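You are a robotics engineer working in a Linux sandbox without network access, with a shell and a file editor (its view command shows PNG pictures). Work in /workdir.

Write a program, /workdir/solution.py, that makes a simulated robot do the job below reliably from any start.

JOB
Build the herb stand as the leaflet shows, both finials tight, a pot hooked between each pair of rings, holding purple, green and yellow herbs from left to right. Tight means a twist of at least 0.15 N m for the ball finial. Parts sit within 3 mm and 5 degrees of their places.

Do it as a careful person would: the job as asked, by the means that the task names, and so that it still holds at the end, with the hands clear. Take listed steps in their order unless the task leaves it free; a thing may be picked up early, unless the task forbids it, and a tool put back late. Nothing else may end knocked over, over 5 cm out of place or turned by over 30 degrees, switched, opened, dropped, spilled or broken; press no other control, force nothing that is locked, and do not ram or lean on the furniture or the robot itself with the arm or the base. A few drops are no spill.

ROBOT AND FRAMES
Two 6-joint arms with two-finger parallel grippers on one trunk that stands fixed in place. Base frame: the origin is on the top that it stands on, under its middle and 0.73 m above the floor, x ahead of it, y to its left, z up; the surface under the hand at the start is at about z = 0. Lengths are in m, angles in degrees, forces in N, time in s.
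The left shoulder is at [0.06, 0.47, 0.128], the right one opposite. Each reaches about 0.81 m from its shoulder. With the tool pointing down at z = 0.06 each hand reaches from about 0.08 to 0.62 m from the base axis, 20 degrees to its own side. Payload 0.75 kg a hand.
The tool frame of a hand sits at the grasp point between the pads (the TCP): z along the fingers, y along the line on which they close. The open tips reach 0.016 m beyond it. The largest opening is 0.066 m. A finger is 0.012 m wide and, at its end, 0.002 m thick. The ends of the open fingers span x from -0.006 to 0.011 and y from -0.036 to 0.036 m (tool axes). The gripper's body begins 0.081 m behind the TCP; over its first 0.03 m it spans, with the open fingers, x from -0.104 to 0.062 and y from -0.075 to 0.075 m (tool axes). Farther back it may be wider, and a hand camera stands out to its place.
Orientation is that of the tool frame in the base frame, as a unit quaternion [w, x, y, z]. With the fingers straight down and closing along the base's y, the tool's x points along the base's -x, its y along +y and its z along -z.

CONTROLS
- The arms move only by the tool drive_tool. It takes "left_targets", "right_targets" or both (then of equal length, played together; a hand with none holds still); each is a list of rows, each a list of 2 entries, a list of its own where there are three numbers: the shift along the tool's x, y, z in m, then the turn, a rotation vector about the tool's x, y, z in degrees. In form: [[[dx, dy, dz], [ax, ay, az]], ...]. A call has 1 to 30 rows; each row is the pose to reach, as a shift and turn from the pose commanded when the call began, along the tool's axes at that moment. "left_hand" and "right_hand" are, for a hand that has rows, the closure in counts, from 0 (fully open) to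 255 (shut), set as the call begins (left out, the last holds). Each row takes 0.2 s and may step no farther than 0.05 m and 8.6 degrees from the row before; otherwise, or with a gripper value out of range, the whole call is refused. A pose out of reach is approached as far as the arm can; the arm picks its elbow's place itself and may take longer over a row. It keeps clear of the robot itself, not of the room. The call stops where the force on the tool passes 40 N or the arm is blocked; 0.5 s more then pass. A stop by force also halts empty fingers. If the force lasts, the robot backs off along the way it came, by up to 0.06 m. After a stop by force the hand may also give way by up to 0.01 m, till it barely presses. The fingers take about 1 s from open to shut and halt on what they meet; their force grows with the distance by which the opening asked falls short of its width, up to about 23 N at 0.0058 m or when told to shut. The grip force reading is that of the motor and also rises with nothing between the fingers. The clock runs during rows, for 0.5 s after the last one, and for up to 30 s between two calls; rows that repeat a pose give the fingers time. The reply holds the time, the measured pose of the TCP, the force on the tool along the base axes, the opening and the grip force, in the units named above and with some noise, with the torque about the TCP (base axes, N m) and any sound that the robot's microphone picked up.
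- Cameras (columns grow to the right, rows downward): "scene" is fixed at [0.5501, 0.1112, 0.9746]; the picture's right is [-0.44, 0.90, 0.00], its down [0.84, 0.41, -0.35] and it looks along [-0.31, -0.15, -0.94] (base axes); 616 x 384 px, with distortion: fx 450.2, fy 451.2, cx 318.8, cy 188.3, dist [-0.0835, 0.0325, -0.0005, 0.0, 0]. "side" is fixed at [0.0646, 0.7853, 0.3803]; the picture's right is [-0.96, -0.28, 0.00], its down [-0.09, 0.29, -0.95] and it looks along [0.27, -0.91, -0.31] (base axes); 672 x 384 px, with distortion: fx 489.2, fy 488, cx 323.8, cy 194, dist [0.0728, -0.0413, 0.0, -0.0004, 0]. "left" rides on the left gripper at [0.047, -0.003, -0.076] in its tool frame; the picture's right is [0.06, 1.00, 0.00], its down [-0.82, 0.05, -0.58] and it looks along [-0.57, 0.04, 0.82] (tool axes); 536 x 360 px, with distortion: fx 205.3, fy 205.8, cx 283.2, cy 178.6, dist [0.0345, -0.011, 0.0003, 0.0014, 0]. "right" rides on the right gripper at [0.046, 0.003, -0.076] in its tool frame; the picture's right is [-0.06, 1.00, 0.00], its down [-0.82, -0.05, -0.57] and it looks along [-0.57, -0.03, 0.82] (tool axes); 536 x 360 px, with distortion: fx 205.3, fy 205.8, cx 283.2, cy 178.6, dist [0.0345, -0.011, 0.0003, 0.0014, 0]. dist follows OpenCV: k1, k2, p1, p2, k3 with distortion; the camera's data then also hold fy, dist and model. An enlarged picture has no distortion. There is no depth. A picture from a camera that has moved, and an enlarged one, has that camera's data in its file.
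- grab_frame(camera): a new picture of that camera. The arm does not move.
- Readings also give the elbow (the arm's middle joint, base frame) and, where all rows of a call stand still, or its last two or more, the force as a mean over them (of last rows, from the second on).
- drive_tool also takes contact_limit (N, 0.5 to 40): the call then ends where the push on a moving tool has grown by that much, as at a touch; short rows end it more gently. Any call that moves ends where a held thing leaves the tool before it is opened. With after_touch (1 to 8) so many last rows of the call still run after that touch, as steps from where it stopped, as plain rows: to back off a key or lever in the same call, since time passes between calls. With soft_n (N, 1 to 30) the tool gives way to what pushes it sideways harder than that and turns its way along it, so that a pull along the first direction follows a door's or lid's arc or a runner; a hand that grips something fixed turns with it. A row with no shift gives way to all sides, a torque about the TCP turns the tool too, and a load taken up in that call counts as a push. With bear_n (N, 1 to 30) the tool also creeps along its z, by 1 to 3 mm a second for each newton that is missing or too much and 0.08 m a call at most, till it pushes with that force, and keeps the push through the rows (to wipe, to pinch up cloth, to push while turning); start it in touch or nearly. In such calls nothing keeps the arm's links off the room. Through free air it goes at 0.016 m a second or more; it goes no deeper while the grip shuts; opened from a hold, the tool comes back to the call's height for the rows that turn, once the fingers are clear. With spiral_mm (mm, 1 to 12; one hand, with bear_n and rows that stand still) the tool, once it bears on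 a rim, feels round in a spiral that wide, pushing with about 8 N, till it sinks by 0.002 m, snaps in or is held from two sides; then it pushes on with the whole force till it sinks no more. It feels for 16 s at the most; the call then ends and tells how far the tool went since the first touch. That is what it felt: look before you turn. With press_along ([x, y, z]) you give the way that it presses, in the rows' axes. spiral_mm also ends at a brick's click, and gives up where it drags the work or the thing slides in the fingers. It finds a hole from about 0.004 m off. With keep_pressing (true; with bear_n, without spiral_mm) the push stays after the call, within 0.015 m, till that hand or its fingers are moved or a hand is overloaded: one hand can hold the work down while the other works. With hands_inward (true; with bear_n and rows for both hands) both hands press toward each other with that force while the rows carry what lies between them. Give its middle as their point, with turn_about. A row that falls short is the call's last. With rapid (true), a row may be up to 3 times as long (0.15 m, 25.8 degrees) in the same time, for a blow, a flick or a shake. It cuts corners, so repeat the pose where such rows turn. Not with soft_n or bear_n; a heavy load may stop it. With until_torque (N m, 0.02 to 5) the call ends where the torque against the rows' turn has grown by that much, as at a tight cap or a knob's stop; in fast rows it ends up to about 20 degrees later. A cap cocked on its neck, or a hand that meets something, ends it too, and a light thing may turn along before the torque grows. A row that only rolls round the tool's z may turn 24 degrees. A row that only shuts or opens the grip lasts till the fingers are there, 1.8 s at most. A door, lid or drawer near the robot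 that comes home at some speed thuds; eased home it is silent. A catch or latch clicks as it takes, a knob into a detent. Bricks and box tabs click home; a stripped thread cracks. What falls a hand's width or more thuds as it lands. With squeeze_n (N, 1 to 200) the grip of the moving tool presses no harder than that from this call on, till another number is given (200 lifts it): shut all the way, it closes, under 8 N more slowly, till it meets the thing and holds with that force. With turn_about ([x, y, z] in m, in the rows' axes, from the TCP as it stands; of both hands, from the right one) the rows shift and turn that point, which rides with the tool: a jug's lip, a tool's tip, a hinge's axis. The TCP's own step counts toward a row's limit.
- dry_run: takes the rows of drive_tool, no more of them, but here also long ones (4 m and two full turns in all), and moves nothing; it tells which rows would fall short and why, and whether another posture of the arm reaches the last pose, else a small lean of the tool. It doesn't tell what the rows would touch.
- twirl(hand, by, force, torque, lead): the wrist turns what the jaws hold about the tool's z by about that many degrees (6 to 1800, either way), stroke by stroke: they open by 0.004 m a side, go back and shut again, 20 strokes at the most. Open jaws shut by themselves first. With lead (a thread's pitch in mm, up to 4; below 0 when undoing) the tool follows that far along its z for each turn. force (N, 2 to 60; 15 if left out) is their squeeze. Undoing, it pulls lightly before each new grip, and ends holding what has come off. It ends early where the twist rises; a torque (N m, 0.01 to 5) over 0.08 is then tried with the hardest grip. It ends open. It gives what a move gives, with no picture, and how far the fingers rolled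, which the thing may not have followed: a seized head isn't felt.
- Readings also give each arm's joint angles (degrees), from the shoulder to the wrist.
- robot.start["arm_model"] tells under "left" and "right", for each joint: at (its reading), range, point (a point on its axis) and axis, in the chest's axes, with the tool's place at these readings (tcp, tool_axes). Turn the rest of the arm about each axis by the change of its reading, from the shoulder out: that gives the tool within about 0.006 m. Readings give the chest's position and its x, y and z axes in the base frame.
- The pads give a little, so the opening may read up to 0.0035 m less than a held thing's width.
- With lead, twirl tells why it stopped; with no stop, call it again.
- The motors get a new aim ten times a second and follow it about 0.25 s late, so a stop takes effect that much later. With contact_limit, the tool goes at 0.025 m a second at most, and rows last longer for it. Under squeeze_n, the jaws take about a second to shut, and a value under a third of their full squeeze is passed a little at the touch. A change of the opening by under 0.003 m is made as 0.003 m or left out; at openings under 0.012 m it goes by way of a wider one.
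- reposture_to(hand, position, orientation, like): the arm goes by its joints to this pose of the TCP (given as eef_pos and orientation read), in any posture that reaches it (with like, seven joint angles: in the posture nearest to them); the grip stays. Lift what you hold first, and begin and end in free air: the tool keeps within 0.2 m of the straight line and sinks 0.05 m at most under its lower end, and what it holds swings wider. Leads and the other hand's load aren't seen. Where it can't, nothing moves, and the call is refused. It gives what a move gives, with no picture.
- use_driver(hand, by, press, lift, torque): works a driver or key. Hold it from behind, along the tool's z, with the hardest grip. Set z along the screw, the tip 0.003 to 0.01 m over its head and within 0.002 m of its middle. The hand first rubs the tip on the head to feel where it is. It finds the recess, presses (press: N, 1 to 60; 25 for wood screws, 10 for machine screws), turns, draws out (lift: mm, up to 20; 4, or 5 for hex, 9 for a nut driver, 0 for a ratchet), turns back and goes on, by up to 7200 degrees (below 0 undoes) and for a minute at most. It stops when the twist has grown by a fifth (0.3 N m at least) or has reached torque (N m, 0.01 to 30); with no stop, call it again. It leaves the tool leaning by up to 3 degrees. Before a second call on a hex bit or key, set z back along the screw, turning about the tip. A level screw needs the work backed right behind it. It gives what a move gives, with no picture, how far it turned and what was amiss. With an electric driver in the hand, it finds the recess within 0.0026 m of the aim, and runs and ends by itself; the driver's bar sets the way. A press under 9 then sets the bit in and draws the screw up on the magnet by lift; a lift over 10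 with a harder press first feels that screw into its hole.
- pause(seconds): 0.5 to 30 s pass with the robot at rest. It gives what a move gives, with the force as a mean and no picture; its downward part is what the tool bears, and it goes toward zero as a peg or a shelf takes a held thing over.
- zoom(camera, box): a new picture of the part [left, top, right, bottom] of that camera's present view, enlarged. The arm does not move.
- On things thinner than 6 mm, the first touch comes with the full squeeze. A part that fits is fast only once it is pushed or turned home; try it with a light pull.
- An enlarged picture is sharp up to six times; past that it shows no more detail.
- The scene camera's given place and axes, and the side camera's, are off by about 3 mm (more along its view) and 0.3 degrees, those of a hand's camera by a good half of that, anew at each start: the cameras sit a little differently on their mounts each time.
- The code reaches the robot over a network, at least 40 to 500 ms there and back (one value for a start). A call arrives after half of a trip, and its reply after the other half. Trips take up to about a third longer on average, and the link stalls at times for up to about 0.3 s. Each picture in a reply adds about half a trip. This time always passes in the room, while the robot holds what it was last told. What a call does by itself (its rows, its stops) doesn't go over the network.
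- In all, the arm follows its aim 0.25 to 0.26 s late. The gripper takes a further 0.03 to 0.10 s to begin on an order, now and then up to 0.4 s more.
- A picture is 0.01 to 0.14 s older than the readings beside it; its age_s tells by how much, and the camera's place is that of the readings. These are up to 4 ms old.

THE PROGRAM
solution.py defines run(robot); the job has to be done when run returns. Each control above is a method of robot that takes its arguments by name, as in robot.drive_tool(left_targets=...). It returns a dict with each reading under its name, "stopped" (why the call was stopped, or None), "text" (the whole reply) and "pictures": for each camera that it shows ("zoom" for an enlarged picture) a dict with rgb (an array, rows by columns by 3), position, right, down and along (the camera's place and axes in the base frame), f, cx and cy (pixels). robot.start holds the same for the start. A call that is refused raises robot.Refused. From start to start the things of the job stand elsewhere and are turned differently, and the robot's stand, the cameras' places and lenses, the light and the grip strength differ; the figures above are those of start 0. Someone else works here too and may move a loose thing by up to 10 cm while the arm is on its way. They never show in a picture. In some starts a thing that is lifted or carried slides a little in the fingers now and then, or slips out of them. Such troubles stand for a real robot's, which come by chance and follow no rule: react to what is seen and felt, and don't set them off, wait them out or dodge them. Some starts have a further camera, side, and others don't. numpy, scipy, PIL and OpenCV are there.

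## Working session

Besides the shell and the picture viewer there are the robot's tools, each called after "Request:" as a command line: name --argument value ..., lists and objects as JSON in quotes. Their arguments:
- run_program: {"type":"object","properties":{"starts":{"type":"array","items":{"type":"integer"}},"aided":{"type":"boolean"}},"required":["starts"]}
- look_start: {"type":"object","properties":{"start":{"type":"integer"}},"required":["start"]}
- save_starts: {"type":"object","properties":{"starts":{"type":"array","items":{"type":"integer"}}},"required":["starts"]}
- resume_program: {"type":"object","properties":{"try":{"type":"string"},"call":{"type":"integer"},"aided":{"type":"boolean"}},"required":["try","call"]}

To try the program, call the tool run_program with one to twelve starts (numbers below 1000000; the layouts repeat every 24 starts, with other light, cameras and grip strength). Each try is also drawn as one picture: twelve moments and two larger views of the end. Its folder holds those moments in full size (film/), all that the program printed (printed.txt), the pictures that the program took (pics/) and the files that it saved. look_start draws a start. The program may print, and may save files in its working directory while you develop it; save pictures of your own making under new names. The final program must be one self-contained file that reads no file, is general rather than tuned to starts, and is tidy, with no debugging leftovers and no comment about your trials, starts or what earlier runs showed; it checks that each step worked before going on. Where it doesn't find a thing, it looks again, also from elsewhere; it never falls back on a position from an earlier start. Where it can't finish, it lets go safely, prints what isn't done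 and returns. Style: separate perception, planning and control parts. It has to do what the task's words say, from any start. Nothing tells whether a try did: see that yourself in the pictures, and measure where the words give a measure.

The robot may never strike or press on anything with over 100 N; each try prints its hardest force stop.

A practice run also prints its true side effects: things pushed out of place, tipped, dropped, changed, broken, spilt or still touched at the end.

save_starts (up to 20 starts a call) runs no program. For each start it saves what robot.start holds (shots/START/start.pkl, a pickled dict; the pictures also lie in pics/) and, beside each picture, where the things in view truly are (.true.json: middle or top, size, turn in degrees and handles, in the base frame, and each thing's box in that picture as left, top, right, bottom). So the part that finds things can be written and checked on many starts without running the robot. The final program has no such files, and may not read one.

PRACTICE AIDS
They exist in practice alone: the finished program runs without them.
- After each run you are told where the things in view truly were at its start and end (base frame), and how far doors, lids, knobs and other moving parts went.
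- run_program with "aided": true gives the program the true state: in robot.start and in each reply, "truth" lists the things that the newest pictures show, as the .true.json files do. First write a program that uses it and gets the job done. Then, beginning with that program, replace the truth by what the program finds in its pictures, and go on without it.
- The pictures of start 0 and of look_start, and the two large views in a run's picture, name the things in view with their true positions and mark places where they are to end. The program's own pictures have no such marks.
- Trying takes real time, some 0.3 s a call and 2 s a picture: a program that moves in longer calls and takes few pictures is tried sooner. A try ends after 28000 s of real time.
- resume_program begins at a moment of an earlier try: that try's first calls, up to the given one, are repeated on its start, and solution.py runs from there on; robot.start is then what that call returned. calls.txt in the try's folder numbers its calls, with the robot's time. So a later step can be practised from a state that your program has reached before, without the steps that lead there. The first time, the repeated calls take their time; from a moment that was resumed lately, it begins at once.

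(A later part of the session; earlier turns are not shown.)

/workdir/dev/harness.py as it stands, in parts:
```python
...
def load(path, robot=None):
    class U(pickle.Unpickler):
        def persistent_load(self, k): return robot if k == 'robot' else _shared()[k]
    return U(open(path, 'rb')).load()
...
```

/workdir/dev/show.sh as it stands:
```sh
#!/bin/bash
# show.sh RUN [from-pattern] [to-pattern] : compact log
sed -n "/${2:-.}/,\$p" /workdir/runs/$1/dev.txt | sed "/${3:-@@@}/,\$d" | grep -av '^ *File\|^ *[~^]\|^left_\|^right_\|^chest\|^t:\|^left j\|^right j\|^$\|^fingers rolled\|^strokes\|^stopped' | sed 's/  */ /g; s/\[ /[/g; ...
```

Request:
run_program --starts '[0,2,3,4,6,8,9,10,11]' --aided true

```text
start 0: the program ran to its end; ended at 1131 s after 1045 calls; force stops 0; side effects: none; picture: runs/025_start0/film.png
truly, at the start (base frame, m): name plate middle [0.425, 0.017, 0.026], turned -90.0 degrees; square post middle [0.39, -0.208, 0.086], turned -90.0 degrees; square rail middle [0.214, 0.017, 0.026], turned -90.0 degrees; hanging pot middle [0.37, 0.321, 0.049], turned -69.0 degrees; round rail middle [0.156, 0.017, 0.024], turned -90.0 degrees; purple lavender bunch middle [0.142, -0.242, 0.06], turned 77.0 degrees; yellow camomile bunch middle [0.403, -0.287, 0.06], turned -136.0 degrees; hanging pot middle [0.261, 0.337, 0.049], turned -90.0 degrees; green basil bunch middle [0.229, -0.338, 0.06], turned -76.0 degrees; square post middle [0.39, 0.242, 0.086], turned -90.0 degrees; hanging pot middle [0.216, 0.242, 0.049], turned -90.0 degrees; ball finial middle [0.316, 0.257, 0.021], turned 81.0 degrees; ball finial middle [0.31, -0.208, 0.027], turned -90.0 degrees; herb stand foot middle [0.31, 0.017, 0.032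], turned -90.0 degrees; white work board middle [0.29, 0.017, 0.017], turned -90.0 degrees; leaflet middle [0.59, -0.017, 0.133], turned -90.0 degrees
truly, at the end (base frame, m): name plate middle [0.269, 0.014, 0.046], turned -91.0 degrees; square post middle [0.332, -0.131, 0.106], turned -1.0 degrees; square rail middle [0.334, 0.013, 0.105], turned -91.0 degrees; hanging pot middle [0.37, 0.321, 0.049], turned -69.0 degrees; round rail middle [0.334, 0.013, 0.166], turned -91.0 degrees; purple lavender bunch middle [0.142, -0.242, 0.06], turned 77.0 degrees; yellow camomile bunch middle [0.403, -0.287, 0.06], turned -136.0 degrees; hanging pot middle [0.261, 0.337, 0.049], turned -90.0 degrees; green basil bunch middle [0.229, -0.338, 0.06], turned -76.0 degrees; square post middle [0.337, 0.158, 0.106], turned 176.0 degrees; hanging pot middle [0.216, 0.242, 0.049], turned -90.0 degrees; ball finial middle [0.337, 0.158, 0.192], turned 171.0 degrees; ball finial middle [0.332, -0.131, 0.2], turned -92.0 degrees

start 2: the program ran to its end; ended at 1687 s after 1149 calls; force stops 0; side effects: none; picture: runs/025_start2/film.png
truly, at the start (base frame, m): name plate middle [0.475, -0.033, 0.026], turned -90.0 degrees; square post middle [0.44, -0.258, 0.086], turned -90.0 degrees; square rail middle [0.264, -0.033, 0.026], turned -90.0 degrees; hanging pot middle [0.432, 0.298, 0.049], turned -104.0 degrees; round rail middle [0.206, -0.033, 0.024], turned -90.0 degrees; purple lavender bunch middle [0.452, -0.339, 0.06], turned 145.0 degrees; yellow camomile bunch middle [0.26, -0.272, 0.06], turned 80.0 degrees; hanging pot middle [0.319, 0.29, 0.049], turned -132.0 degrees; green basil bunch middle [0.227, -0.385, 0.06], turned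 -140.0 degrees; square post middle [0.44, 0.192, 0.086], turned -90.0 degrees; hanging pot middle [0.266, 0.192, 0.049], turned -90.0 degrees; ball finial middle [0.38, 0.203, 0.021], turned 5.0 degrees; ball finial middle [0.36, -0.258, 0.027], turned -90.0 degrees; herb stand foot middle [0.36, -0.033, 0.032], turned -90.0 degrees; white work board middle [0.34, -0.033, 0.017], turned -90.0 degrees; leaflet middle [0.631, 0.008, 0.133], turned -92.0 degrees
truly, at the end (base frame, m): name plate middle [0.32, -0.033, 0.046], turned -90.0 degrees; square post middle [0.385, -0.178, 0.106], turned -93.0 degrees; square rail middle [0.385, -0.033, 0.105], turned -90.0 degrees; hanging pot middle [0.358, -0.119, 0.133], turned -90.0 degrees; round rail middle [0.384, -0.033, 0.166], turned -90.0 degrees; purple lavender bunch middle [0.348, 0.054, 0.147], turned 175.0 degrees; yellow camomile bunch middle [0.346, -0.118, 0.148], turned 20.0 degrees; hanging pot middle [0.358, -0.033, 0.133], turned -90.0 degrees; green basil bunch middle [0.347, -0.033, 0.147], turned 130.0 degrees; square post middle [0.384, 0.112, 0.106], turned 178.0 degrees; hanging pot middle [0.358, 0.055, 0.133], turned -90.0 degrees; ball finial middle [0.384, 0.112, 0.192], turned 156.0 degrees; ball finial middle [0.384, -0.178, 0.192], turned -93.0 degrees

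start 3: the program ran to its end; ended at 810 s after 684 calls; force stops 0; side effects: none; picture: runs/025_start3/film.png
truly, at the start (base frame, m): name plate middle [0.425, -0.033, 0.026], turned -90.0 degrees; square post middle [0.39, -0.258, 0.086], turned -90.0 degrees; square rail middle [0.214, -0.033, 0.026], turned -90.0 degrees; hanging pot middle [0.376, 0.287, 0.049], turned -90.0 degrees; round rail middle [0.156, -0.033, 0.024], turned -90.0 degrees; purple lavender bunch middle [0.145, -0.354, 0.06], turned -89.0 degrees; yellow camomile bunch middle [0.43, -0.357, 0.06], turned -52.0 degrees; hanging pot middle [0.261, 0.287, 0.049], turned -90.0 degrees; green basil bunch middle [0.137, -0.281, 0.06], turned 159.0 degrees; square post middle [0.39, 0.192, 0.086], turned -90.0 degrees; hanging pot middle [0.216, 0.192, 0.049], turned -90.0 degrees; ball finial middle [0.31, 0.192, 0.027], turned -90.0 degrees; ball finial middle [0.298, -0.275, 0.021], turned -80.0 degrees; herb stand foot middle [0.31, -0.033, 0.032], turned -90.0 degrees; white work board middle [0.29, -0.033, 0.017], turned -90.0 degrees; leaflet middle [0.576, -0.045, 0.133], turned -93.0 degrees
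truly, at the end (base frame, m): name plate middle [0.27, -0.032, 0.046], turned -90.0 degrees; square post middle [0.335, -0.177, 0.106], turned 0.0 degrees; square rail middle [0.335, -0.032, 0.105], turned -90.0 degrees; hanging pot middle [0.376, 0.287, 0.049], turned -90.0 degrees; round rail middle [0.335, -0.032, 0.166], turned -90.0 degrees; purple lavender bunch middle [0.145, -0.354, 0.06], turned -89.0 degrees; yellow camomile bunch middle [0.43, -0.357, 0.06], turned -52.0 degrees; hanging pot middle [0.261, 0.287, 0.049], turned -90.0 degrees; green basil bunch middle [0.137, -0.281, 0.06], turned 159.0 degrees; square post middle [0.335, 0.112, 0.106], turned 177.0 degrees; hanging pot middle [0.216, 0.192, 0.049], turned -90.0 degrees; ball finial middle [0.277, 0.241, 0.027], turned -89.0 degrees; ball finial middle [0.335, 0.112, 0.192], turned -135.0 degrees

start 4: the program ran to its end; ended at 209 s after 290 calls; force stops 0; side effects: none; picture: runs/025_start4/film.png
truly, at the start (base frame, m): name plate middle [0.425, 0.017, 0.026], turned -90.0 degrees; square post middle [0.39, -0.208, 0.086], turned -90.0 degrees; square rail middle [0.214, 0.017, 0.026], turned -90.0 degrees; hanging pot middle [0.376, 0.337, 0.049], turned -90.0 degrees; round rail middle [0.156, 0.017, 0.024], turned -90.0 degrees; purple lavender bunch middle [0.237, -0.28, 0.06], turned 2.0 degrees; yellow camomile bunch middle [0.397, -0.303, 0.06], turned -90.0 degrees; hanging pot middle [0.248, 0.348, 0.049], turned -147.0 degrees; green basil bunch middle [0.329, -0.337, 0.06], turned 9.0 degrees; square post middle [0.39, 0.242, 0.086], turned -90.0 degrees; hanging pot middle [0.216, 0.242, 0.049], turned -90.0 degrees; ball finial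 middle [0.31, 0.242, 0.027], turned -90.0 degrees; ball finial middle [0.302, -0.207, 0.022], turned 151.0 degrees; herb stand foot middle [0.31, 0.017, 0.032], turned -90.0 degrees; white work board middle [0.29, 0.017, 0.017], turned -90.0 degrees; leaflet middle [0.572, -0.028, 0.133], turned -93.0 degrees
truly, at the end (base frame, m): name plate middle [0.425, 0.017, 0.026], turned -90.0 degrees; square post middle [0.335, -0.128, 0.106], turned 0.0 degrees; square rail middle [0.214, 0.017, 0.026], turned -90.0 degrees; hanging pot middle [0.376, 0.337, 0.049], turned -90.0 degrees; round rail middle [0.156, 0.017, 0.024], turned -90.0 degrees; purple lavender bunch middle [0.237, -0.28, 0.06], turned 2.0 degrees; yellow camomile bunch middle [0.397, -0.303, 0.06], turned -90.0 degrees; hanging pot middle [0.248, 0.348, 0.049], turned -147.0 degrees; green basil bunch middle [0.329, -0.337, 0.06], turned 9.0 degrees; square post middle [0.335, 0.162, 0.106], turned -90.0 degrees; hanging pot middle [0.216, 0.242, 0.049], turned -90.0 degrees; ball finial middle [0.31, 0.242, 0.027], turned -90.0 degrees; ball finial middle [0.301, -0.209, 0.021], turned -135.0 degrees

start 6: the program ran to its end; ended at 259 s after 288 calls; force stops 0; side effects: none; picture: runs/025_start6/film.png
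truly, at the start (base frame, m): name plate middle [0.375, -0.033, 0.026], turned -90.0 degrees; square post middle [0.34, -0.258, 0.086], turned -90.0 degrees; square rail middle [0.164, -0.033, 0.026], turned -90.0 degrees; hanging pot middle [0.326, 0.287, 0.049], turned -90.0 degrees; round rail middle [0.106, -0.033, 0.024], turned -90.0 degrees; purple lavender bunch middle [0.494, -0.341, 0.022], turned 82.0 degrees; yellow camomile bunch middle [0.221, -0.487, 0.022], turned -179.0 degrees; hanging pot middle [0.211, 0.287, 0.049], turned -90.0 degrees; green basil bunch middle [0.203, -0.268, 0.06], turned 120.0 degrees; square post middle [0.34, 0.192, 0.086], turned -90.0 degrees; hanging pot middle [0.166, 0.192, 0.049], turned -90.0 degrees; ball finial middle [0.26, 0.192, 0.027], turned -90.0 degrees; ball finial middle [0.26, -0.258, 0.027], turned -90.0 degrees; leaflet middle [0.524, 0.02, 0.133], turned -93.0 degrees; herb stand foot middle [0.26, -0.033, 0.032], turned -90.0 degrees; white work board middle [0.24, -0.033, 0.017], turned -90.0 degrees
truly, at the end (base frame, m): name plate middle [0.375, -0.033, 0.026], turned -90.0 degrees; square post middle [0.285, -0.178, 0.106], turned 0.0 degrees; square rail middle [0.164, -0.033, 0.026], turned -90.0 degrees; hanging pot middle [0.326, 0.287, 0.049], turned -90.0 degrees; round rail middle [0.106, -0.033, 0.024], turned -90.0 degrees; purple lavender bunch middle [0.494, -0.341, 0.022], turned 82.0 degrees; yellow camomile bunch middle [0.221, -0.487, 0.022], turned -179.0 degrees; hanging pot middle [0.211, 0.287, 0.049], turned -90.0 degrees; green basil bunch middle [0.203, -0.268, 0.06], turned 120.0 degrees; square post middle [0.285, 0.112, 0.106], turned -90.0 degrees; hanging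 pot middle [0.166, 0.192, 0.049], turned -90.0 degrees; ball finial middle [0.26, 0.192, 0.027], turned -90.0 degrees; ball finial middle [0.26, -0.258, 0.027], turned -90.0 degrees

start 8: the program ran to its end; ended at 271 s after 300 calls; force stops 0; side effects: none; picture: runs/025_start8/film.png
truly, at the start (base frame, m): name plate middle [0.475, 0.017, 0.026], turned -90.0 degrees; square post middle [0.44, -0.208, 0.086], turned -90.0 degrees; square rail middle [0.264, 0.017, 0.026], turned -90.0 degrees; hanging pot middle [0.426, 0.337, 0.049], turned -90.0 degrees; round rail middle [0.206, 0.017, 0.024], turned -90.0 degrees; purple lavender bunch middle [0.474, -0.287, 0.06], turned 179.0 degrees; yellow camomile bunch middle [0.462, -0.425, 0.022], turned -175.0 degrees; hanging pot middle [0.298, 0.326, 0.049], turned 88.0 degrees; green basil bunch middle [0.28, -0.314, 0.06], turned -170.0 degrees; square post middle [0.44, 0.242, 0.086], turned -90.0 degrees; hanging pot middle [0.266, 0.242, 0.049], turned -90.0 degrees; ball finial middle [0.36, 0.242, 0.027], turned -90.0 degrees; ball finial middle [0.36, -0.208, 0.027], turned -90.0 degrees; herb stand foot middle [0.36, 0.017, 0.032], turned -90.0 degrees; white work board middle [0.34, 0.017, 0.017], turned -90.0 degrees; leaflet middle [0.623, -0.066, 0.133], turned -93.0 degrees
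truly, at the end (base frame, m): name plate middle [0.475, 0.017, 0.026], turned -90.0 degrees; square post middle [0.385, -0.128, 0.106], turned 0.0 degrees; square rail middle [0.264, 0.017, 0.026], turned -90.0 degrees; hanging pot middle [0.426, 0.337, 0.049], turned -90.0 degrees; round rail middle [0.206, 0.017, 0.024], turned -90.0 degrees; purple lavender bunch middle [0.474, -0.287, 0.06], turned 179.0 degrees; yellow camomile bunch middle [0.462, -0.425, 0.022], turned -175.0 degrees; hanging pot middle [0.298, 0.326, 0.049], turned 88.0 degrees; green basil bunch middle [0.28, -0.314, 0.06], turned -170.0 degrees; square post middle [0.385, 0.162, 0.106], turned -90.0 degrees; hanging pot middle [0.266, 0.242, 0.049], turned -90.0 degrees; ball finial middle [0.36, 0.242, 0.027], turned -90.0 degrees; ball finial middle [0.36, -0.208, 0.027], turned -90.0 degrees

start 9: the program ran to its end; ended at 1319 s after 1338 calls; force stops 1, the hardest at 40 N; side effects: none; picture: runs/025_start9/film.png
truly, at the start (base frame, m): name plate middle [0.375, 0.017, 0.026], turned -90.0 degrees; square post middle [0.34, -0.208, 0.086], turned -90.0 degrees; square rail middle [0.164, 0.017, 0.026], turned -90.0 degrees; hanging pot middle [0.304, 0.337, 0.049], turned -172.0 degrees; round rail middle [0.106, 0.017, 0.024], turned -90.0 degrees; purple lavender bunch middle [0.122, -0.34, 0.06], turned 59.0 degrees; yellow camomile bunch middle [0.268, -0.341, 0.06], turned -126.0 degrees; hanging pot middle [0.211, 0.337, 0.049], turned -90.0 degrees; green basil bunch middle [0.109, -0.245, 0.06], turned 45.0 degrees; square post middle [0.34, 0.242, 0.086], turned -90.0 degrees; hanging pot middle [0.166, 0.242, 0.049], turned -90.0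 degrees; ball finial middle [0.26, 0.242, 0.027], turned -90.0 degrees; ball finial middle [0.253, -0.22, 0.021], turned 12.0 degrees; herb stand foot middle [0.26, 0.017, 0.032], turned -90.0 degrees; leaflet middle [0.512, 0.029, 0.133], turned -89.0 degrees; white work board middle [0.24, 0.017, 0.017], turned -90.0 degrees
truly, at the end (base frame, m): name plate middle [0.236, 0.003, 0.046], turned -95.0 degrees; square post middle [0.288, -0.147, 0.106], turned -5.0 degrees; square rail middle [0.301, -0.003, 0.105], turned -95.0 degrees; hanging pot middle [0.305, 0.337, 0.049], turned -172.0 degrees; round rail middle [0.3, -0.003, 0.166], turned -95.0 degrees; purple lavender bunch middle [0.123, -0.34, 0.06], turned 59.0 degrees; yellow camomile bunch middle [0.268, -0.341, 0.06], turned -126.0 degrees; hanging pot middle [0.212, 0.337, 0.049], turned -90.0 degrees; green basil bunch middle [0.11, -0.245, 0.06], turned 45.0 degrees; square post middle [0.313, 0.142, 0.106], turned 175.0 degrees; hanging pot middle [0.166, 0.242, 0.049], turned -92.0 degrees; ball finial middle [0.313, 0.142, 0.2], turned 149.0 degrees; ball finial middle [0.141, -0.082, 0.027], turned 32.0 degrees

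start 10: the program ran to its end; ended at 1203 s after 863 calls; force stops 2, the hardest at 41 N; side effects: none; picture: runs/025_start10/film.png
truly, at the start (base frame, m): name plate middle [0.425, 0.017, 0.026], turned -90.0 degrees; square post middle [0.39, -0.208, 0.086], turned -90.0 degrees; square rail middle [0.214, 0.017, 0.026], turned -90.0 degrees; hanging pot middle [0.376, 0.337, 0.049], turned -90.0 degrees; round rail middle [0.156, 0.017, 0.024], turned -90.0 degrees; purple lavender bunch middle [0.184, -0.231, 0.06], turned -101.0 degrees; yellow camomile bunch middle [0.166, -0.315, 0.06], turned 138.0 degrees; hanging pot middle [0.277, 0.348, 0.049], turned -178.0 degrees; green basil bunch middle [0.44, -0.294, 0.06], turned -128.0 degrees; square post middle [0.39, 0.242, 0.086], turned -90.0 degrees; hanging pot middle [0.216, 0.242, 0.049], turned -90.0 degrees; ball finial middle [0.31, 0.242, 0.027], turned -90.0 degrees; ball finial middle [0.31, -0.208, 0.027], turned -90.0 degrees; herb stand foot middle [0.31, 0.017, 0.032], turned -90.0 degrees; white work board middle [0.29, 0.017, 0.017], turned -90.0 degrees; leaflet middle [0.565, -0.03, 0.133], turned -90.0 degrees
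truly, at the end (base frame, m): name plate middle [0.296, 0.024, 0.046], turned -92.0 degrees; square post middle [0.354, -0.123, 0.106], turned -2.0 degrees; square rail middle [0.361, 0.022, 0.105], turned -92.0 degrees; hanging pot middle [0.376, 0.337, 0.049], turned -90.0 degrees; round rail middle [0.361, 0.022, 0.166], turned -92.0 degrees; purple lavender bunch middle [0.184, -0.231, 0.06], turned -101.0 degrees; yellow camomile bunch middle [0.166, -0.315, 0.06], turned 138.0 degrees; hanging pot middle [0.278, 0.348, 0.049], turned -178.0 degrees; green basil bunch middle [0.44, -0.294, 0.06], turned -128.0 degrees; square post middle [0.366, 0.167, 0.106], turned 178.0 degrees; hanging pot middle [0.216, 0.242, 0.049], turned -90.0 degrees; ball finial middle [0.366, 0.167, 0.199], turned 177.0 degrees; ball finial middle [0.336, 0.173, 0.042], turned -88.0 degrees

start 11: the program ran to its end; ended at 347 s after 308 calls; force stops 0; side effects: none; picture: runs/025_start11/film.png
truly, at the start (base frame, m): name plate middle [0.375, 0.017, 0.026], turned -90.0 degrees; square post middle [0.34, -0.208, 0.086], turned -90.0 degrees; square rail middle [0.164, 0.017, 0.026], turned -90.0 degrees; hanging pot middle [0.326, 0.337, 0.049], turned -90.0 degrees; round rail middle [0.106, 0.017, 0.024], turned -90.0 degrees; purple lavender bunch middle [0.254, -0.43, 0.022], turned -159.0 degrees; yellow camomile bunch middle [0.282, -0.284, 0.06], turned 50.0 degrees; hanging pot middle [0.211, 0.337, 0.049], turned -90.0 degrees; green basil bunch middle [0.116, -0.26, 0.06], turned 71.0 degrees; square post middle [0.34, 0.242, 0.086], turned -90.0 degrees; hanging pot middle [0.166, 0.242, 0.049], turned -90.0 degrees; ball finial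 middle [0.273, 0.25, 0.022], turned 113.0 degrees; ball finial middle [0.26, -0.208, 0.027], turned -90.0 degrees; leaflet middle [0.538, 0.074, 0.133], turned -90.0 degrees; herb stand foot middle [0.26, 0.017, 0.032], turned -90.0 degrees; white work board middle [0.24, 0.017, 0.017], turned -90.0 degrees
truly, at the end (base frame, m): name plate middle [0.375, 0.017, 0.026], turned -90.0 degrees; square post middle [0.285, -0.128, 0.106], turned 1.0 degrees; square rail middle [0.164, 0.017, 0.026], turned -90.0 degrees; hanging pot middle [0.326, 0.337, 0.049], turned -90.0 degrees; round rail middle [0.106, 0.017, 0.024], turned -90.0 degrees; purple lavender bunch middle [0.254, -0.43, 0.022], turned -159.0 degrees; yellow camomile bunch middle [0.282, -0.284, 0.06], turned 50.0 degrees; hanging pot middle [0.211, 0.337, 0.049], turned -90.0 degrees; green basil bunch middle [0.116, -0.26, 0.06], turned 71.0 degrees; square post middle [0.285, 0.162, 0.106], turned -180.0 degrees; hanging pot middle [0.166, 0.242, 0.049], turned -90.0 degrees; ball finial middle [0.275, 0.251, 0.021], turned 39.0 degrees; ball finial middle [0.26, -0.208, 0.027], turned -90.0 degrees
```

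```bash
cd /workdir; cat > dev/brief.sh <<'E'
#!/bin/bash
# brief.sh RUN... : only troubles
for r in "$@"; do echo "##### $r"; grep -av '^   \|^ROUTE.*direct\|^anchor\|^  File\|^    ' /workdir/runs/$r/dev.txt | sed 's/ at call / @/; s/=== step /#/' | awk '{ if ($0==p) c++; else { if (c) printf("(x%d) ", c+1); c=0; if ($0 ~ /^#/) printf("%s %s | ", $1, $(NF-2)); else printf("\n%s\n", substr($0,1,'${W:-150}')); p=$0 } } END {print ""}' | grep -av '^$'; grep -a 'drive_tool:' /workdir/runs/$r/dev.txt | cut -c1-130 | grep -av "torque" | head -${N:-6}; done
E
chmod +x dev/brief.sh; dev/brief.sh 025_start{0,2,3,4,6,8,9,10,11}
```

```text
##### 025_start0
#1 @28 | #2 @83 | #3 @176 | #4 @330 | #5 @445 | #6 @532 | 
ROUTE finial at [306. 256.  22.] tilt 87: ('left', 12, 'via [198. 116.  21.] tilt 87')
ROUTE finial at [180. 115.  21.] tilt 87: ('left', 3, 'via [180. 116.   8.] tilt 0')
#7 @689 | 
finial: the finial has left the right hand
finial: no finial is to be found
ROUTE finial at [299.  12.  46.] tilt 0: ('right', 8, 'via [180. -84.   8.] tilt 0')
finial: the finial is not where it was
ROUTE finial at [298.  20.  42.] tilt 87: None
finial: no grasp brings a finial to its place
ROUTE finial at [298.  20.  42.] tilt 87: None
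finial: no grasp brings a finial to its place
ROUTE finial at [298.  20.  42.] tilt 87: None
finial: no grasp brings a finial to its place
ROUTE finial at [298.  20.  42.] tilt 87: None
finial: no grasp brings a finial to its place
ROUTE finial at [298.  20.  42.] tilt 87: None
finial: no grasp brings a finial to its place
ROUTE finial at [298.  20.  42.] tilt 87: None
finial: no grasp brings a finial to its place
STOPPED the finial could not be fitted
UNDONE ('right finial', 'left pot', 'middle pot', 'right pot', 'purple herb', 'green herb', 'yellow herb')
calls 1045 t 1121.8 real 1664 {'drive_tool': 816, 'grab_frame': 164, 'zoom': 391}
   [734] drive_tool: stopped in row 4 (right hand): the held thing left the tool; the commanded pose is now the measured one
##### 025_start2
#1 @30 | #2 @83 | #3 @160 | #4 @219 | #5 @340 | #6 @440 | 
ROUTE finial at [380. 208.  21.] tilt 87: ('left', 1, 'via [254.  85.  21.] tilt 87')
ROUTE finial at [240.  70.  22.] tilt 87: ('left', 3, 'via [241. -29.   8.] tilt 0')
#7 @610 | #8 @724 | #9 @784 | #10 @834 | 
pot: the pot can't be fitted as it is held
pot: the pot did not stay where it was put
pot: the left arm can't reach that far
(x2) 
ROUTE pot at [242. 267.  50.] tilt 0: ('left', 37, 'via [231. -29.   8.] tilt 0')
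#11 @1024 | #12 @1066 | #13 @1110 | 
UNDONE ()
calls 1149 t 1686.9 real 2095 {'drive_tool': 1354, 'grab_frame': 201, 'zoom': 290}
##### 025_start3
#1 @34 | #2 @106 | #3 @176 | #4 @237 | #5 @345 | #6 @441 | 
finial: the finial is not where it was
ROUTE finial at [282. 245.  26.] tilt 0: None
ROUTE finial at [ 303. -270.   21.] tilt 87: ('right', 12, 'via [ 214. -130.   21.] tilt 87')
ROUTE finial at [282. 245.  26.] tilt 0: None
ROUTE finial at [ 195. -129.   21.] tilt 87: ('right', 3, 'via [195. -30.   8.] tilt 0')
ROUTE finial at [282. 245.  26.] tilt 0: None
#7 @611 | 
ROUTE finial at [282. 245.  26.] tilt 0: None
finial: no grasp brings a finial to its place
ROUTE finial at [282. 245.  26.] tilt 0: None
finial: no grasp brings a finial to its place
ROUTE finial at [282. 245.  26.] tilt 0: None
finial: no grasp brings a finial to its place
ROUTE finial at [282. 245.  26.] tilt 0: None
finial: no grasp brings a finial to its place
ROUTE finial at [282. 245.  26.] tilt 0: None
finial: no grasp brings a finial to its place
ROUTE finial at [282. 245.  26.] tilt 0: None
finial: no grasp brings a finial to its place
ROUTE finial at [282. 245.  26.] tilt 0: None
finial: no grasp brings a finial to its place
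ROUTE finial at [282. 245.  26.] tilt 0: None
finial: no grasp brings a finial to its place
ROUTE finial at [282. 245.  26.] tilt 0: None
finial: no grasp brings a finial to its place
STOPPED the finial could not be fitted
UNDONE ('right finial', 'left pot', 'middle pot', 'right pot', 'purple herb', 'green herb', 'yellow herb')
calls 684 t 787.7 real 1123 {'drive_tool': 613, 'grab_frame': 101, 'zoom': 241}
##### 025_start4
#1 @45 | #2 @108 | #3 @181 | 
ROUTE name plate at [329. 178.  31.] tilt 90: None
name plate: no grasp brings a name plate to its place
ROUTE name plate at [329. 178.  31.] tilt 90: None
name plate: no grasp brings a name plate to its place
ROUTE name plate at [329. 178.  31.] tilt 90: None
name plate: no grasp brings a name plate to its place
ROUTE name plate at [329. 178.  31.] tilt 90: None
name plate: no grasp brings a name plate to its place
ROUTE name plate at [329. 178.  31.] tilt 90: None
name plate: no grasp brings a name plate to its place
ROUTE name plate at [329. 178.  31.] tilt 90: None
name plate: no grasp brings a name plate to its place
ROUTE name plate at [329. 178.  31.] tilt 90: None
name plate: no grasp brings a name plate to its place
ROUTE name plate at [329. 178.  31.] tilt 90: None
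name plate: no grasp brings a name plate to its place
ROUTE name plate at [329. 178.  31.] tilt 90: None
name plate: no grasp brings a name plate to its place
STOPPED the name plate could not be fitted
UNDONE ('name plate', 'square rail', 'round rail', 'left finial', 'right finial', 'left pot', 'middle pot', 'right pot', 'purple herb', 'green herb', 
calls 290 t 194.2 real 463 {'drive_tool': 113, 'grab_frame': 34, 'zoom': 183}
##### 025_start6
#1 @35 | #2 @99 | #3 @179 | 
ROUTE name plate at [148. 399.  18.] tilt 0: None
name plate: no grasp brings a name plate to its place
ROUTE name plate at [148. 399.  18.] tilt 0: None
name plate: no grasp brings a name plate to its place
ROUTE name plate at [148. 399.  18.] tilt 0: None
name plate: no grasp brings a name plate to its place
ROUTE name plate at [148. 399.  18.] tilt 0: None
name plate: no grasp brings a name plate to its place
ROUTE name plate at [148. 399.  18.] tilt 0: None
name plate: no grasp brings a name plate to its place
ROUTE name plate at [148. 399.  18.] tilt 0: None
name plate: no grasp brings a name plate to its place
ROUTE name plate at [148. 399.  18.] tilt 0: None
name plate: no grasp brings a name plate to its place
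ROUTE name plate at [148. 399.  18.] tilt 0: None
name plate: no grasp brings a name plate to its place
ROUTE name plate at [148. 399.  18.] tilt 0: None
name plate: no grasp brings a name plate to its place
STOPPED the name plate could not be fitted
UNDONE ('name plate', 'square rail', 'round rail', 'left finial', 'right finial', 'left pot', 'middle pot', 'right pot', 'purple herb', 'green herb', 
calls 288 t 234.4 real 518 {'drive_tool': 160, 'grab_frame': 35, 'zoom': 182}
##### 025_start8
#1 @49 | #2 @113 | #3 @179 | 
name plate: the name plate is not where it was
(x2) 
ROUTE name plate at [  51. -353.   18.] tilt 0: None
name plate: no grasp brings a name plate to its place
ROUTE name plate at [  51. -353.   18.] tilt 0: None
name plate: no grasp brings a name plate to its place
ROUTE name plate at [  51. -353.   18.] tilt 0: None
name plate: no grasp brings a name plate to its place
ROUTE name plate at [  51. -353.   18.] tilt 0: None
name plate: no grasp brings a name plate to its place
ROUTE name plate at [  51. -353.   18.] tilt 0: None
name plate: no grasp brings a name plate to its place
ROUTE name plate at [  51. -353.   18.] tilt 0: None
name plate: no grasp brings a name plate to its place
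ROUTE name plate at [  51. -353.   18.] tilt 0: None
name plate: no grasp brings a name plate to its place
STOPPED the name plate could not be fitted
UNDONE ('name plate', 'square rail', 'round rail', 'left finial', 'right finial', 'left pot', 'middle pot', 'right pot', 'purple herb', 'green herb', 
calls 300 t 254.1 real 555 {'drive_tool': 160, 'grab_frame': 38, 'zoom': 185}
##### 025_start9
#1 @28 | #2 @85 | #3 @165 | #4 @282 | #5 @398 | #6 @456 | 
finial: the finial is not where it was
finial: the finial has left the left hand
ROUTE finial at [ 257. -223.   22.] tilt 88: ('right', 11, 'via [145. 134.  21.] tilt 87')
ROUTE finial at [146. 115.  21.] tilt 87: ('left', 2, 'via [145. 115.   8.] tilt 0')
finial: the left arm was stopped: stopped in row 5 (left hand): the force on the tool passed its limit at 40 N (the readings are from after the stop);
finial: the finial did not stay where it was put
ROUTE finial at [142.   1.  21.] tilt 87: ('right', 2, 'via [145. -85.   8.] tilt 0')
finial: the finial has come off its stud
ROUTE finial at [109. 209.  22.] tilt 87: ('right', 9, 'via [145. -85.   8.] tilt 0')
STOPPED the finial could not be fitted
UNDONE ('left finial', 'right finial', 'left pot', 'middle pot', 'right pot', 'purple herb', 'green herb', 'yellow herb')
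calls 1338 t 1318.8 real 2168 {'drive_tool': 936, 'grab_frame': 215, 'zoom': 576}
   [511] drive_tool: stopped in row 7 (left hand): the held thing left the tool; the commanded pose is now the measured one
   [891] drive_tool: stops so far: 1, the hardest at 40 N | stopped in row 5 (left hand): the force on the tool passed its limit a
   [1203] drive_tool: stops so far: 1, the hardest at 40 N | stopped in row 6 (left hand): the held thing left the tool; the comma
##### 025_start10
#1 @28 | #2 @81 | #3 @166 | #4 @291 | #5 @411 | #6 @513 | 
finial: the finial has left the left hand
ROUTE finial at [ 313. -211.   26.] tilt 0: ('right', 6, 'via [195.  16.   8.] tilt 0')
finial: the left arm was stopped: stopped in row 5 (left hand): the force on the tool passed its limit at 41 N (the readings are from after the stop);
finial: the right arm was stopped: stopped in row 20 (left hand): the force on the tool passed its limit at 40 N (the readings are from after the stop
finial: the finial has come off its stud
ROUTE finial at [298.   1.  46.] tilt 0: None
ROUTE finial at [157. 496.  18.] tilt 0: None
finial: no grasp brings a finial to its place
ROUTE finial at [298.   1.  46.] tilt 0: None
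ROUTE finial at [157. 496.  18.] tilt 0: None
finial: no grasp brings a finial to its place
ROUTE finial at [298.   1.  46.] tilt 0: None
ROUTE finial at [157. 496.  18.] tilt 0: None
finial: no grasp brings a finial to its place
ROUTE finial at [298.   1.  46.] tilt 0: None
ROUTE finial at [157. 496.  18.] tilt 0: None
finial: no grasp brings a finial to its place
STOPPED the finial could not be fitted
UNDONE ('left finial', 'right finial', 'left pot', 'middle pot', 'right pot', 'purple herb', 'green herb', 'yellow herb')
calls 863 t 1186.5 real 1596 {'drive_tool': 839, 'grab_frame': 173, 'zoom': 368}
   [553] drive_tool: stopped in row 9 (left hand): the held thing left the tool; the commanded pose is now the measured one
   [638] drive_tool: stops so far: 1, the hardest at 41 N | stopped in row 5 (left hand): the force on the tool passed its limit a
   [640] drive_tool: stops so far: 2, the hardest at 41 N | stopped in row 20 (left hand): the force on the tool passed its limit 
##### 025_start11
#1 @40 | #2 @111 | #3 @199 | 
ROUTE name plate at [ 130. -383.   18.] tilt 0: None
name plate: no grasp brings a name plate to its place
ROUTE name plate at [ 130. -383.   18.] tilt 0: None
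name plate: no grasp brings a name plate to its place
ROUTE name plate at [ 130. -383.   18.] tilt 0: None
name plate: no grasp brings a name plate to its place
ROUTE name plate at [ 130. -383.   18.] tilt 0: None
name plate: no grasp brings a name plate to its place
ROUTE name plate at [ 130. -383.   18.] tilt 0: None
name plate: no grasp brings a name plate to its place
ROUTE name plate at [ 130. -383.   18.] tilt 0: None
name plate: no grasp brings a name plate to its place
ROUTE name plate at [ 130. -383.   18.] tilt 0: None
name plate: no grasp brings a name plate to its place
ROUTE name plate at [ 130. -383.   18.] tilt 0: None
name plate: no grasp brings a name plate to its place
ROUTE name plate at [ 130. -383.   18.] tilt 0: None
name plate: no grasp brings a name plate to its place
STOPPED the name plate could not be fitted
UNDONE ('name plate', 'square rail', 'round rail', 'left finial', 'right finial', 'left pot', 'middle pot', 'right pot', 'purple herb', 'green herb', 
calls 308 t 295.0 real 573 {'drive_tool': 198, 'grab_frame': 40, 'zoom': 211}
```

```bash
cd /workdir; W=170 dev/show.sh 025_start0 "step 7" "no finial" | grep -av recog | head -40; echo; W=170 dev/show.sh 025_start9 "step 6" "has left" | grep -av recog| head -40; echo; W=170 dev/show.sh 025_start10 "step 6" "has left" | grep -av recog| head -40
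```

```text
=== step 7 finial at call 689 t 853.8
 [691] foot [0. 0.7 0. ] r[-0. -0. -0.] scene says [0.3 0.8 0. ] r[-0. -0. -0.] 1.00
ROUTE finial at [300. -208. 26.] tilt 0: ('right', 6, 'direct')
 [701] r d1.1/0.16 m 0.99 | finial 0.92/129 d0.8/0.5 E(0.3 1.4 -0.2 t0/0)
 [704] r d0.4/0.08 m 0.98 | finial 0.85/47 d0.3/0.2 E(0.3 1.4 -0.4 t0/0)
 settle 0.7/5.1 -> 0.53/0.1 in 1
 gripped 26.0 23.1
 [708] r d0.4/0.13 m 1.00 | finial 0.97/36 d1.2/1.1 E(0.6 1.8 -1.0 t1/0)
 watcher True [-124. 206. 127.]
 [714] r d0.6/0.16 l d1.0/0.24 m 0.94 | finial 0.98/148 d1.0/0.7 E(-0.1 0.7 0.3 t1/1) | post 0.72/40 d0.4/0.2
 settle 0.4/1.3 -> 0.10/2.0 in 7
 [726] r d0.3/0.08 l d0.9/0.12 m 0.94 | finial 1.00/129 d0.2/0.3 E(0.4 0.8 0.4 t0/0) | post 0.86/36 d0.1/0.1
 sink 6.1 went 4.4 F [4.3, 4.7, 8.7]
 [731] r d0.6/0.12 l d0.4/0.09 m 0.94 | finial 0.98/126 d0.0/0.2 E(0.3 0.9 0.0 t0/0) | post 0.97/36 d0.2/0.1
 gate True [-2.17]
 [734] drive_tool: stopped in row 4 (right hand): the held thing left the tool; the commanded pose is now the measured one
finial: the finial has left the right hand
 [736] foot [-0.9 -3.5 0. ] r[-0. -0. -1.2] scene says [-0.9 -3.5 0. ] r[-0. -0. -1.2] 1.00
 [765] l d0.7/0.16 m 0.99
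 [774] l d0.2/0.18 m 0.93
 [783] l d0.2/0.07 m 0.98
 [792] l d0.7/0.14 m 0.98
 [802] r d0.5/0.06 m 0.95
 [811] r d0.4/0.08 m 0.90
 [820] r d0.5/0.07 m 0.95
 [829] r d1.1/0.09 m 0.97

=== step 6 finial at call 456 t 474.7
 [458] foot [0.2 0.1 0. ] r[-0. -0. -0.] scene says [-0. -0.2 0. ] r[-0. -0. 0.] 0.89
ROUTE finial at [265. 239. 27.] tilt 0: ('left', 6, 'direct')
 [469] missed finial: 0.00/122
 [469] l d1.2/0.58 m 0.84 | finial UNSEEN E(26.2 -10.6 -0.5 t0/0)
finial: the finial is not where it was
 [471] foot [0.4 1.5 0. ] r[-0. -0. -0.1] scene says [-0. -0.2 0. ] r[-0. -0. 0.] 0.88
ROUTE finial at [239. 250. 27.] tilt 0: ('left', 6, 'direct')
 [483] l d0.8/0.09 m 0.79 | finial 0.85/128 d1.0/0.2 E(-0.3 -0.3 0.0 t0/0)
 [486] l d0.6/0.03 m 0.93 | finial 0.89/35 d0.4/0.1 E(0.1 -0.4 -0.0 t0/0)
 settle 0.6/3.8 -> 0.70/0.6 in 1
 gripped 25.8 32.8
 [490] l d0.8/0.21 m 0.85 | finial 1.00/34 d0.6/1.2 E(-0.3 0.0 0.3 t1/1)
 watcher True [-124. -212. 128.]
 [496] l d0.8/0.23 r d1.6/0.21 m 0.97 | finial 1.00/159 d0.9/0.5 E(-0.4 0.5 -0.0 t0/0) | post 0.98/49 d0.2/0.1
 settle 0.6/0.8 -> 0.14/2.5 in 3
 [504] l d0.4/0.08 r d0.5/0.12 m 0.96 | finial 0.98/144 d0.2/0.6 E(-0.5 0.5 0.6 t1/1) | post 0.90/52 d0.2/0.1
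 sink 5.5 went 3.3 F [1.9, -2.7, 6.7]
 [509] l d0.2/0.08 r d0.5/0.09 m 0.97 | finial 0.97/138 d0.1/0.6 E(-0.1 0.5 0.3 t1/0) | post 0.96/52 d0.6/0.3
 gate True [-1.8]
 [511] drive_tool: stopped in row 7 (left hand): the held thing left the tool; the commanded pose is now the measured one

=== step 6 finial at call 513 t 730.8
 [515] foot [-0.3 0.1 0. ] r[-0. -0. -0.] scene says [0.1 -0.4 0. ] r[-0. -0. -0.] 0.99
ROUTE finial at [314. 240. 26.] tilt 0: ('left', 6, 'direct')
 [526] l d0.5/0.09 m 0.96 | finial 0.88/137 d1.5/0.3 E(0.0 -0.0 -0.3 t0/0)
 [529] l d0.5/0.12 m 1.00 | finial 0.92/49 d0.3/0.0 E(0.0 -0.2 -0.6 t0/0)
 settle 0.9/5.3 -> 0.53/0.0 in 1
 gripped 25.7 26.2
 [533] l d0.2/0.07 m 0.94 | finial 0.94/32 d0.1/0.5 E(0.8 0.3 0.1 t0/0)
 watcher True [-144. -133. 100.]
 [539] l d0.8/0.16 r d0.6/0.14 m 0.97 | finial 0.99/164 d0.6/0.5 E(0.2 0.3 0.4 t0/0) | post 0.87/61 d0.1/0.0
 settle 0.2/0.9 -> 0.27/0.5 in 2
 [546] l d0.3/0.08 r d0.4/0.06 m 0.96 | finial 1.00/141 d0.2/0.3 E(0.0 -0.0 -0.0 t1/0) | post 0.89/63 d0.1/0.1
 sink 7.4 went 5.7 F [4.1, -4.6, 5.4]
 [551] l d0.3/0.10 r d0.0/0.09 m 0.97 | finial 0.96/116 d0.3/0.6 E(0.0 -0.3 0.3 t1/0) | post 0.89/64 d0.0/0.1
 gate True [-2.28]
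 [553] drive_tool: stopped in row 9 (left hand): the held thing left the tool; the commanded pose is now the measured one
```

```bash
cd /workdir; cat > dev/t25.py <<'E'
"""t25.py RUN a b hand key: compact readings"""
import pickle,sys,numpy as np
log=pickle.load(open(f'/workdir/runs/{sys.argv[1]}/log.pkl','rb'))
a,b=int(sys.argv[2]),int(sys.argv[3]); h=sys.argv[4]; key=sys.argv[5] if len(sys.argv)>5 else '@'
for n,name,kw,r in log:
    if a<=n<=b:
        T=[(np.round(np.array(t['centre'])*1000).astype(int).tolist(),t.get('tilt'),t.get('yaw')) for t in (r.get('truth') or []) if key in t['name']]
        if name=='drive_tool':
            k=[k for k in kw if 'targets' in k][0]; last=kw[k][-1]
            print(n,k[0],len(kw[k]),np.round(np.array(last[0])*1000,1).tolist(),np.round(last[1],1).tolist(),{a:b for a,b in kw.items() if a!=k} or '','->',np.round(np.array(r[h+'_eef_pos'])*1000,1).tolist(),'F',r[h+'_ft_force'],'T',r[h+'_torque'],'gap',r[h+'_finger_gap'],'q6',r[h+'_joint angles'][6],(r['stopped'] or '')[:60])
        elif T and name=='grab_frame' or (T and os.environ.get('Z') if (os:=__import__('os')) else 0): print(n,name,kw.get('camera'),T)
E
python3 dev/t25.py 025_start0 726 737 right finial; python3 dev/t25.py 025_start9 504 514 left finial;  python3 dev/t25.py 025_start10 546 556 left finial; echo; W=150 dev/show.sh 025_start2 "step 7" "step 8"; python3 dev/t25.py 025_start2 650 664 right finial
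```

```text
727 r 3 [0.3, 0.2, 6.1] [-0.0, -0.0, 0.0]  -> [333.5, -120.8, 211.9] F [4.3, 4.7, 8.7] T [-0.14, 0.13, -0.02] gap 0.026 q6 6.9 
728 grab_frame right [([335, 163, 192], 0, 171.0), ([335, -127, 200], 0, -75.0)]
729 grab_frame left [([335, 163, 192], 0, 171.0), ([335, -127, 200], 0, -75.0)]
732 l 18 [284.1, 311.0, -153.6] [-12.0, 15.5, -58.9] {'left_hand': 0} -> [333.4, -120.9, 211.9] F [2.4, 3.1, 6.3] T [-0.03, 0.06, -0.01] gap 0.026 q6 6.9 
733 r 9 [0.0, 0.0, 0.0] [-0.0, -0.0, -172.3]  -> [333.8, -118.0, 211.2] F [4.7, 6.9, -0.7] T [-0.06, -0.08, -0.11] gap 0.0178 q6 -164.1 
734 r 17 [0.0, 0.0, 0.0] [0.0, 0.0, 330.0] {'until_torque': 0.08} -> [345.0, -130.2, 211.3] F [-1.3, -1.7, -1.5] T [-0.01, 0.05, -0.04] gap 0.0 q6 -93.6 stopped in row 4 (right hand): the held thing left the tool;
735 r 26 [190.4, 258.8, -86.9] [-1.2, 3.0, 144.9] {'right_hand': 0} -> [348.3, -450.5, 296.1] F [5.1, 0.4, 2.1] T [-0.06, -0.16, -0.01] gap 0.0656 q6 4.2 
505 l 2 [-0.3, -0.1, 5.5] [-0.0, -0.0, -0.0]  -> [286.5, 167.4, 213.1] F [1.9, -2.7, 6.7] T [0.11, 0.16, 0.04] gap 0.0258 q6 7.0 
506 grab_frame left [([285, 161, 200], 0, -153.0), ([253, -220, 21], 87, 12.0)]
507 grab_frame right [([285, 161, 200], 0, -153.0), ([253, -220, 21], 87, 12.0)]
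510 r 19 [291.3, -347.7, -143.9] [8.9, 15.9, 59.2] {'right_hand': 0} -> [286.5, 167.6, 213.0] F [1.7, -2.2, 7.8] T [0.06, 0.08, 0.02] gap 0.0258 q6 7.0 
511 l 8 [0.0, 0.0, 0.0] [-0.0, -0.0, -158.3]  -> [276.3, 158.8, 211.6] F [-0.3, -1.4, 1.0] T [0.14, -0.01, -0.03] gap 0.0 q6 135.0 stopped in row 7 (left hand): the held thing left the tool; 
512 l 15 [-299.5, 0.2, -84.7] [1.6, 2.6, 82.5] {'left_hand': 0} -> [331.3, 454.3, 300.1] F [4.3, 0.4, 3.2] T [0.07, -0.12, 0.02] gap 0.066 q6 0.4 
547 l 3 [0.4, -0.2, 7.4] [0.0, 0.0, 0.0]  -> [331.5, 154.1, 211.4] F [4.1, -4.6, 5.4] T [0.2, 0.21, -0.03] gap 0.0257 q6 -7.3 
548 grab_frame left [([334, 162, 200], 0, -120.0), ([310, -208, 27], 0, -90.0)]
549 grab_frame right [([334, 162, 200], 0, -120.0), ([310, -208, 27], 0, -90.0)]
552 r 28 [252.3, -433.9, -206.1] [12.5, 33.7, 43.0] {'right_hand': 0} -> [331.0, 154.6, 211.4] F [1.7, -2.3, 2.4] T [0.06, 0.06, -0.03] gap 0.0257 q6 -7.3 
553 l 9 [0.0, 0.0, 0.0] [-0.0, -0.0, -172.4]  -> [327.2, 145.5, 212.3] F [1.8, -2.4, -1.0] T [0.08, 0.12, -0.01] gap 0.0 q6 164.7 stopped in row 9 (left hand): the held thing left the tool; 
554 l 20 [-270.1, -130.3, -107.4] [-2.0, -3.0, 111.2] {'left_hand': 0} -> [334.0, 450.5, 301.1] F [4.3, -0.7, 2.3] T [-0.08, -0.17, 0.01] gap 0.066 q6 6.3 

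=== step 7 finial at call 610 t 825.3
 [612] foot [-0.4 -0.1 0. ] r[-0. -0. 0.1] scene says [-0.3 0.2 0. ] r[-0. -0. 0.] 0.99
ROUTE finial at [360. -254. 26.] tilt 0: ('right', 6, 'direct')
 [622] r d0.8/0.12 m 0.98 | finial 0.87/108 d1.6/0.3 E(0.2 0.2 -0.6 t0/0)
 [625] r d0.2/0.15 m 0.99 | finial 0.87/47 d0.3/0.1 E(0.3 0.4 -0.8 t0/0)
 settle 1.7/5.9 -> 0.50/1.4 in 2
 gripped 25.8 33.2
 [630] r d0.5/0.05 m 0.99 | finial 0.97/38 d2.1/2.0 E(0.9 0.6 -1.3 t2/0)
 watcher True [-100. 162. 97.]
 [636] r d0.4/0.08 l d1.1/0.28 m 0.96 | finial 0.99/148 d2.4/1.9 E(-0.8 0.0 0.6 t2/2) | post 0.79/42 d0.2/0.1
 settle 0.2/0.6 -> 0.30/2.0 in 3
 [644] r d0.5/0.09 l d0.3/0.11 m 0.96 | finial 0.97/132 d0.0/0.2 E(-1.0 0.5 0.7 t0/1) | post 0.87/39 d0.2/0.1
 settle 1.1/1.8 -> 0.18/1.0 in 4
 [652] r d0.6/0.06 l d0.4/0.07 m 0.95 | finial 0.96/135 d0.0/0.1 E(-0.9 0.2 1.0 t0/1) | post 0.83/41 d0.1/0.1
 settle 0.7/1.5 -> 0.39/0.7 in 2
 [658] r d0.3/0.05 l d0.4/0.06 m 0.96 | finial 0.99/131 d0.0/0.1 E(-0.4 0.6 1.0 t0/1) | post 0.78/41 d0.1/0.0
 sink 8.6 went 6.8 F [2.0, 1.6, 5.3]
 [663] r d0.4/0.09 l d0.2/0.09 m 0.95 | finial 0.93/118 d0.1/0.1 E(-0.2 0.1 0.4 t0/0) | post 0.95/40 d0.2/0.1
 gate True [-2.02]
 sink 1.1 went 0.0 F [1.1, 0.8, 1.3]
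 [670] r d1.1/0.33 m 0.94 | finial 0.97/37 d3.2/0.6 E(-0.2 -0.1 -0.3 t1/0)
 settle 2.9/6.0 -> 0.65/0.4 in 3
 finial z 6.2
 gripped 26.6 8.0
 sink 1.1 went -0.0 F [3.1, 3.6, 0.7]
 [679] r d1.3/0.16 m 0.94 | finial 1.00/34 d1.3/0.5 E(-0.4 1.0 -0.5 t1/0)
 finial z 5.0
 gripped 26.6 8.3
 sink 1.1 went -0.1 F [2.8, 2.5, 0.8]
 [685] r d0.9/0.19 m 0.93 | finial 0.94/33 d1.2/0.5 E(-0.4 0.3 -0.7 t0/0)
 settle 1.7/2.3 -> 0.76/0.5 in 3
 finial z 3.8
 gripped 26.6 7.9
 sink 1.1 went -0.1 F [-0.7, -0.5, -0.5]
 [694] r d0.9/0.26 m 0.93 | finial 0.97/33 d0.9/0.3 E(-0.5 0.7 0.2 t0/0)
 finial z 2.7
 gripped 26.4 8.3
 sink 1.1 went 0.1 F [1.8, 2.3, 1.4]
 [700] r d1.0/0.24 m 0.93 | finial 1.00/35 d1.0/0.3 E(-0.6 0.6 0.0 t0/0)
 finial z 1.5
 gripped 26.4 9.5
 sink 1.1 went 0.1 F [2.2, 1.6, 1.9]
 [706] r d1.1/0.15 m 0.93 | finial 0.97/34 d1.0/0.3 E(-0.5 0.6 -0.0 t0/0)
 finial z 0.5
 gripped 26.6 9.1
 [708] drive_tool: stopped in row 12 (right hand): the torque grew by the amount asked; the commanded pose is now the measured one
 sink 0.7 went 0.4 F [3.0, 2.8, 1.7]
 [712] r d1.1/0.29 m 0.93 | finial 1.00/36 d1.1/0.4 E(-0.6 0.5 0.3 t0/0)
 finial z -0.2
 gripped 25.8 33.0
 TIGHT True [0.01, 0.06, 0.12, 0.13, 0.23, 0.27, 0.27, 0.32, 0.0]
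 [724] r d1.6/0.09 m 0.93 | finial 0.93/59 d0.9/0.3 E(-0.2 0.7 1.0 t0/0)
 SEATED True [-0.51 -0.23 0.56 0.27 -0.09 0.08]
650 grab_frame left [([385, 112, 192], 0, 156.0), ([386, -178, 205], 1, -75.0)]
653 r 5 [-0.2, 0.6, -0.1] [-0.0, 0.0, 0.1]  -> [390.1, -176.5, 217.4] F [1.2, 0.9, 2.4] T [-0.14, 0.13, -0.02] gap 0.0258 q6 0.2 
654 r 5 [0.3, -0.5, 0.0] [-0.0, 0.0, 0.1]  -> [389.9, -177.3, 216.1] F [1.8, 2.6, 1.8] T [-0.09, 0.16, 0.0] gap 0.0258 q6 0.2 
655 grab_frame right [([385, 112, 192], 0, 156.0), ([385, -177, 207], 1, -75.0)]
656 grab_frame left [([385, 112, 192], 0, 156.0), ([385, -177, 207], 1, -75.0)]
659 r 3 [-0.2, 0.8, 8.5] [-0.0, -0.0, 0.0]  -> [390.1, -176.7, 209.2] F [2.0, 1.6, 5.3] T [-0.14, 0.22, -0.02] gap 0.0258 q6 0.2 
660 grab_frame right [([385, 112, 192], 0, 156.0), ([385, -177, 200], 0, -75.0)]
661 grab_frame left [([385, 112, 192], 0, 156.0), ([385, -177, 200], 0, -75.0)]
664 l 21 [354.2, 285.4, -283.9] [-18.3, 31.0, -58.6] {'left_hand': 0} -> [390.2, -176.6, 209.1] F [0.3, 0.8, 6.3] T [-0.02, 0.2, -0.02] gap 0.0258 q6 0.2 
```

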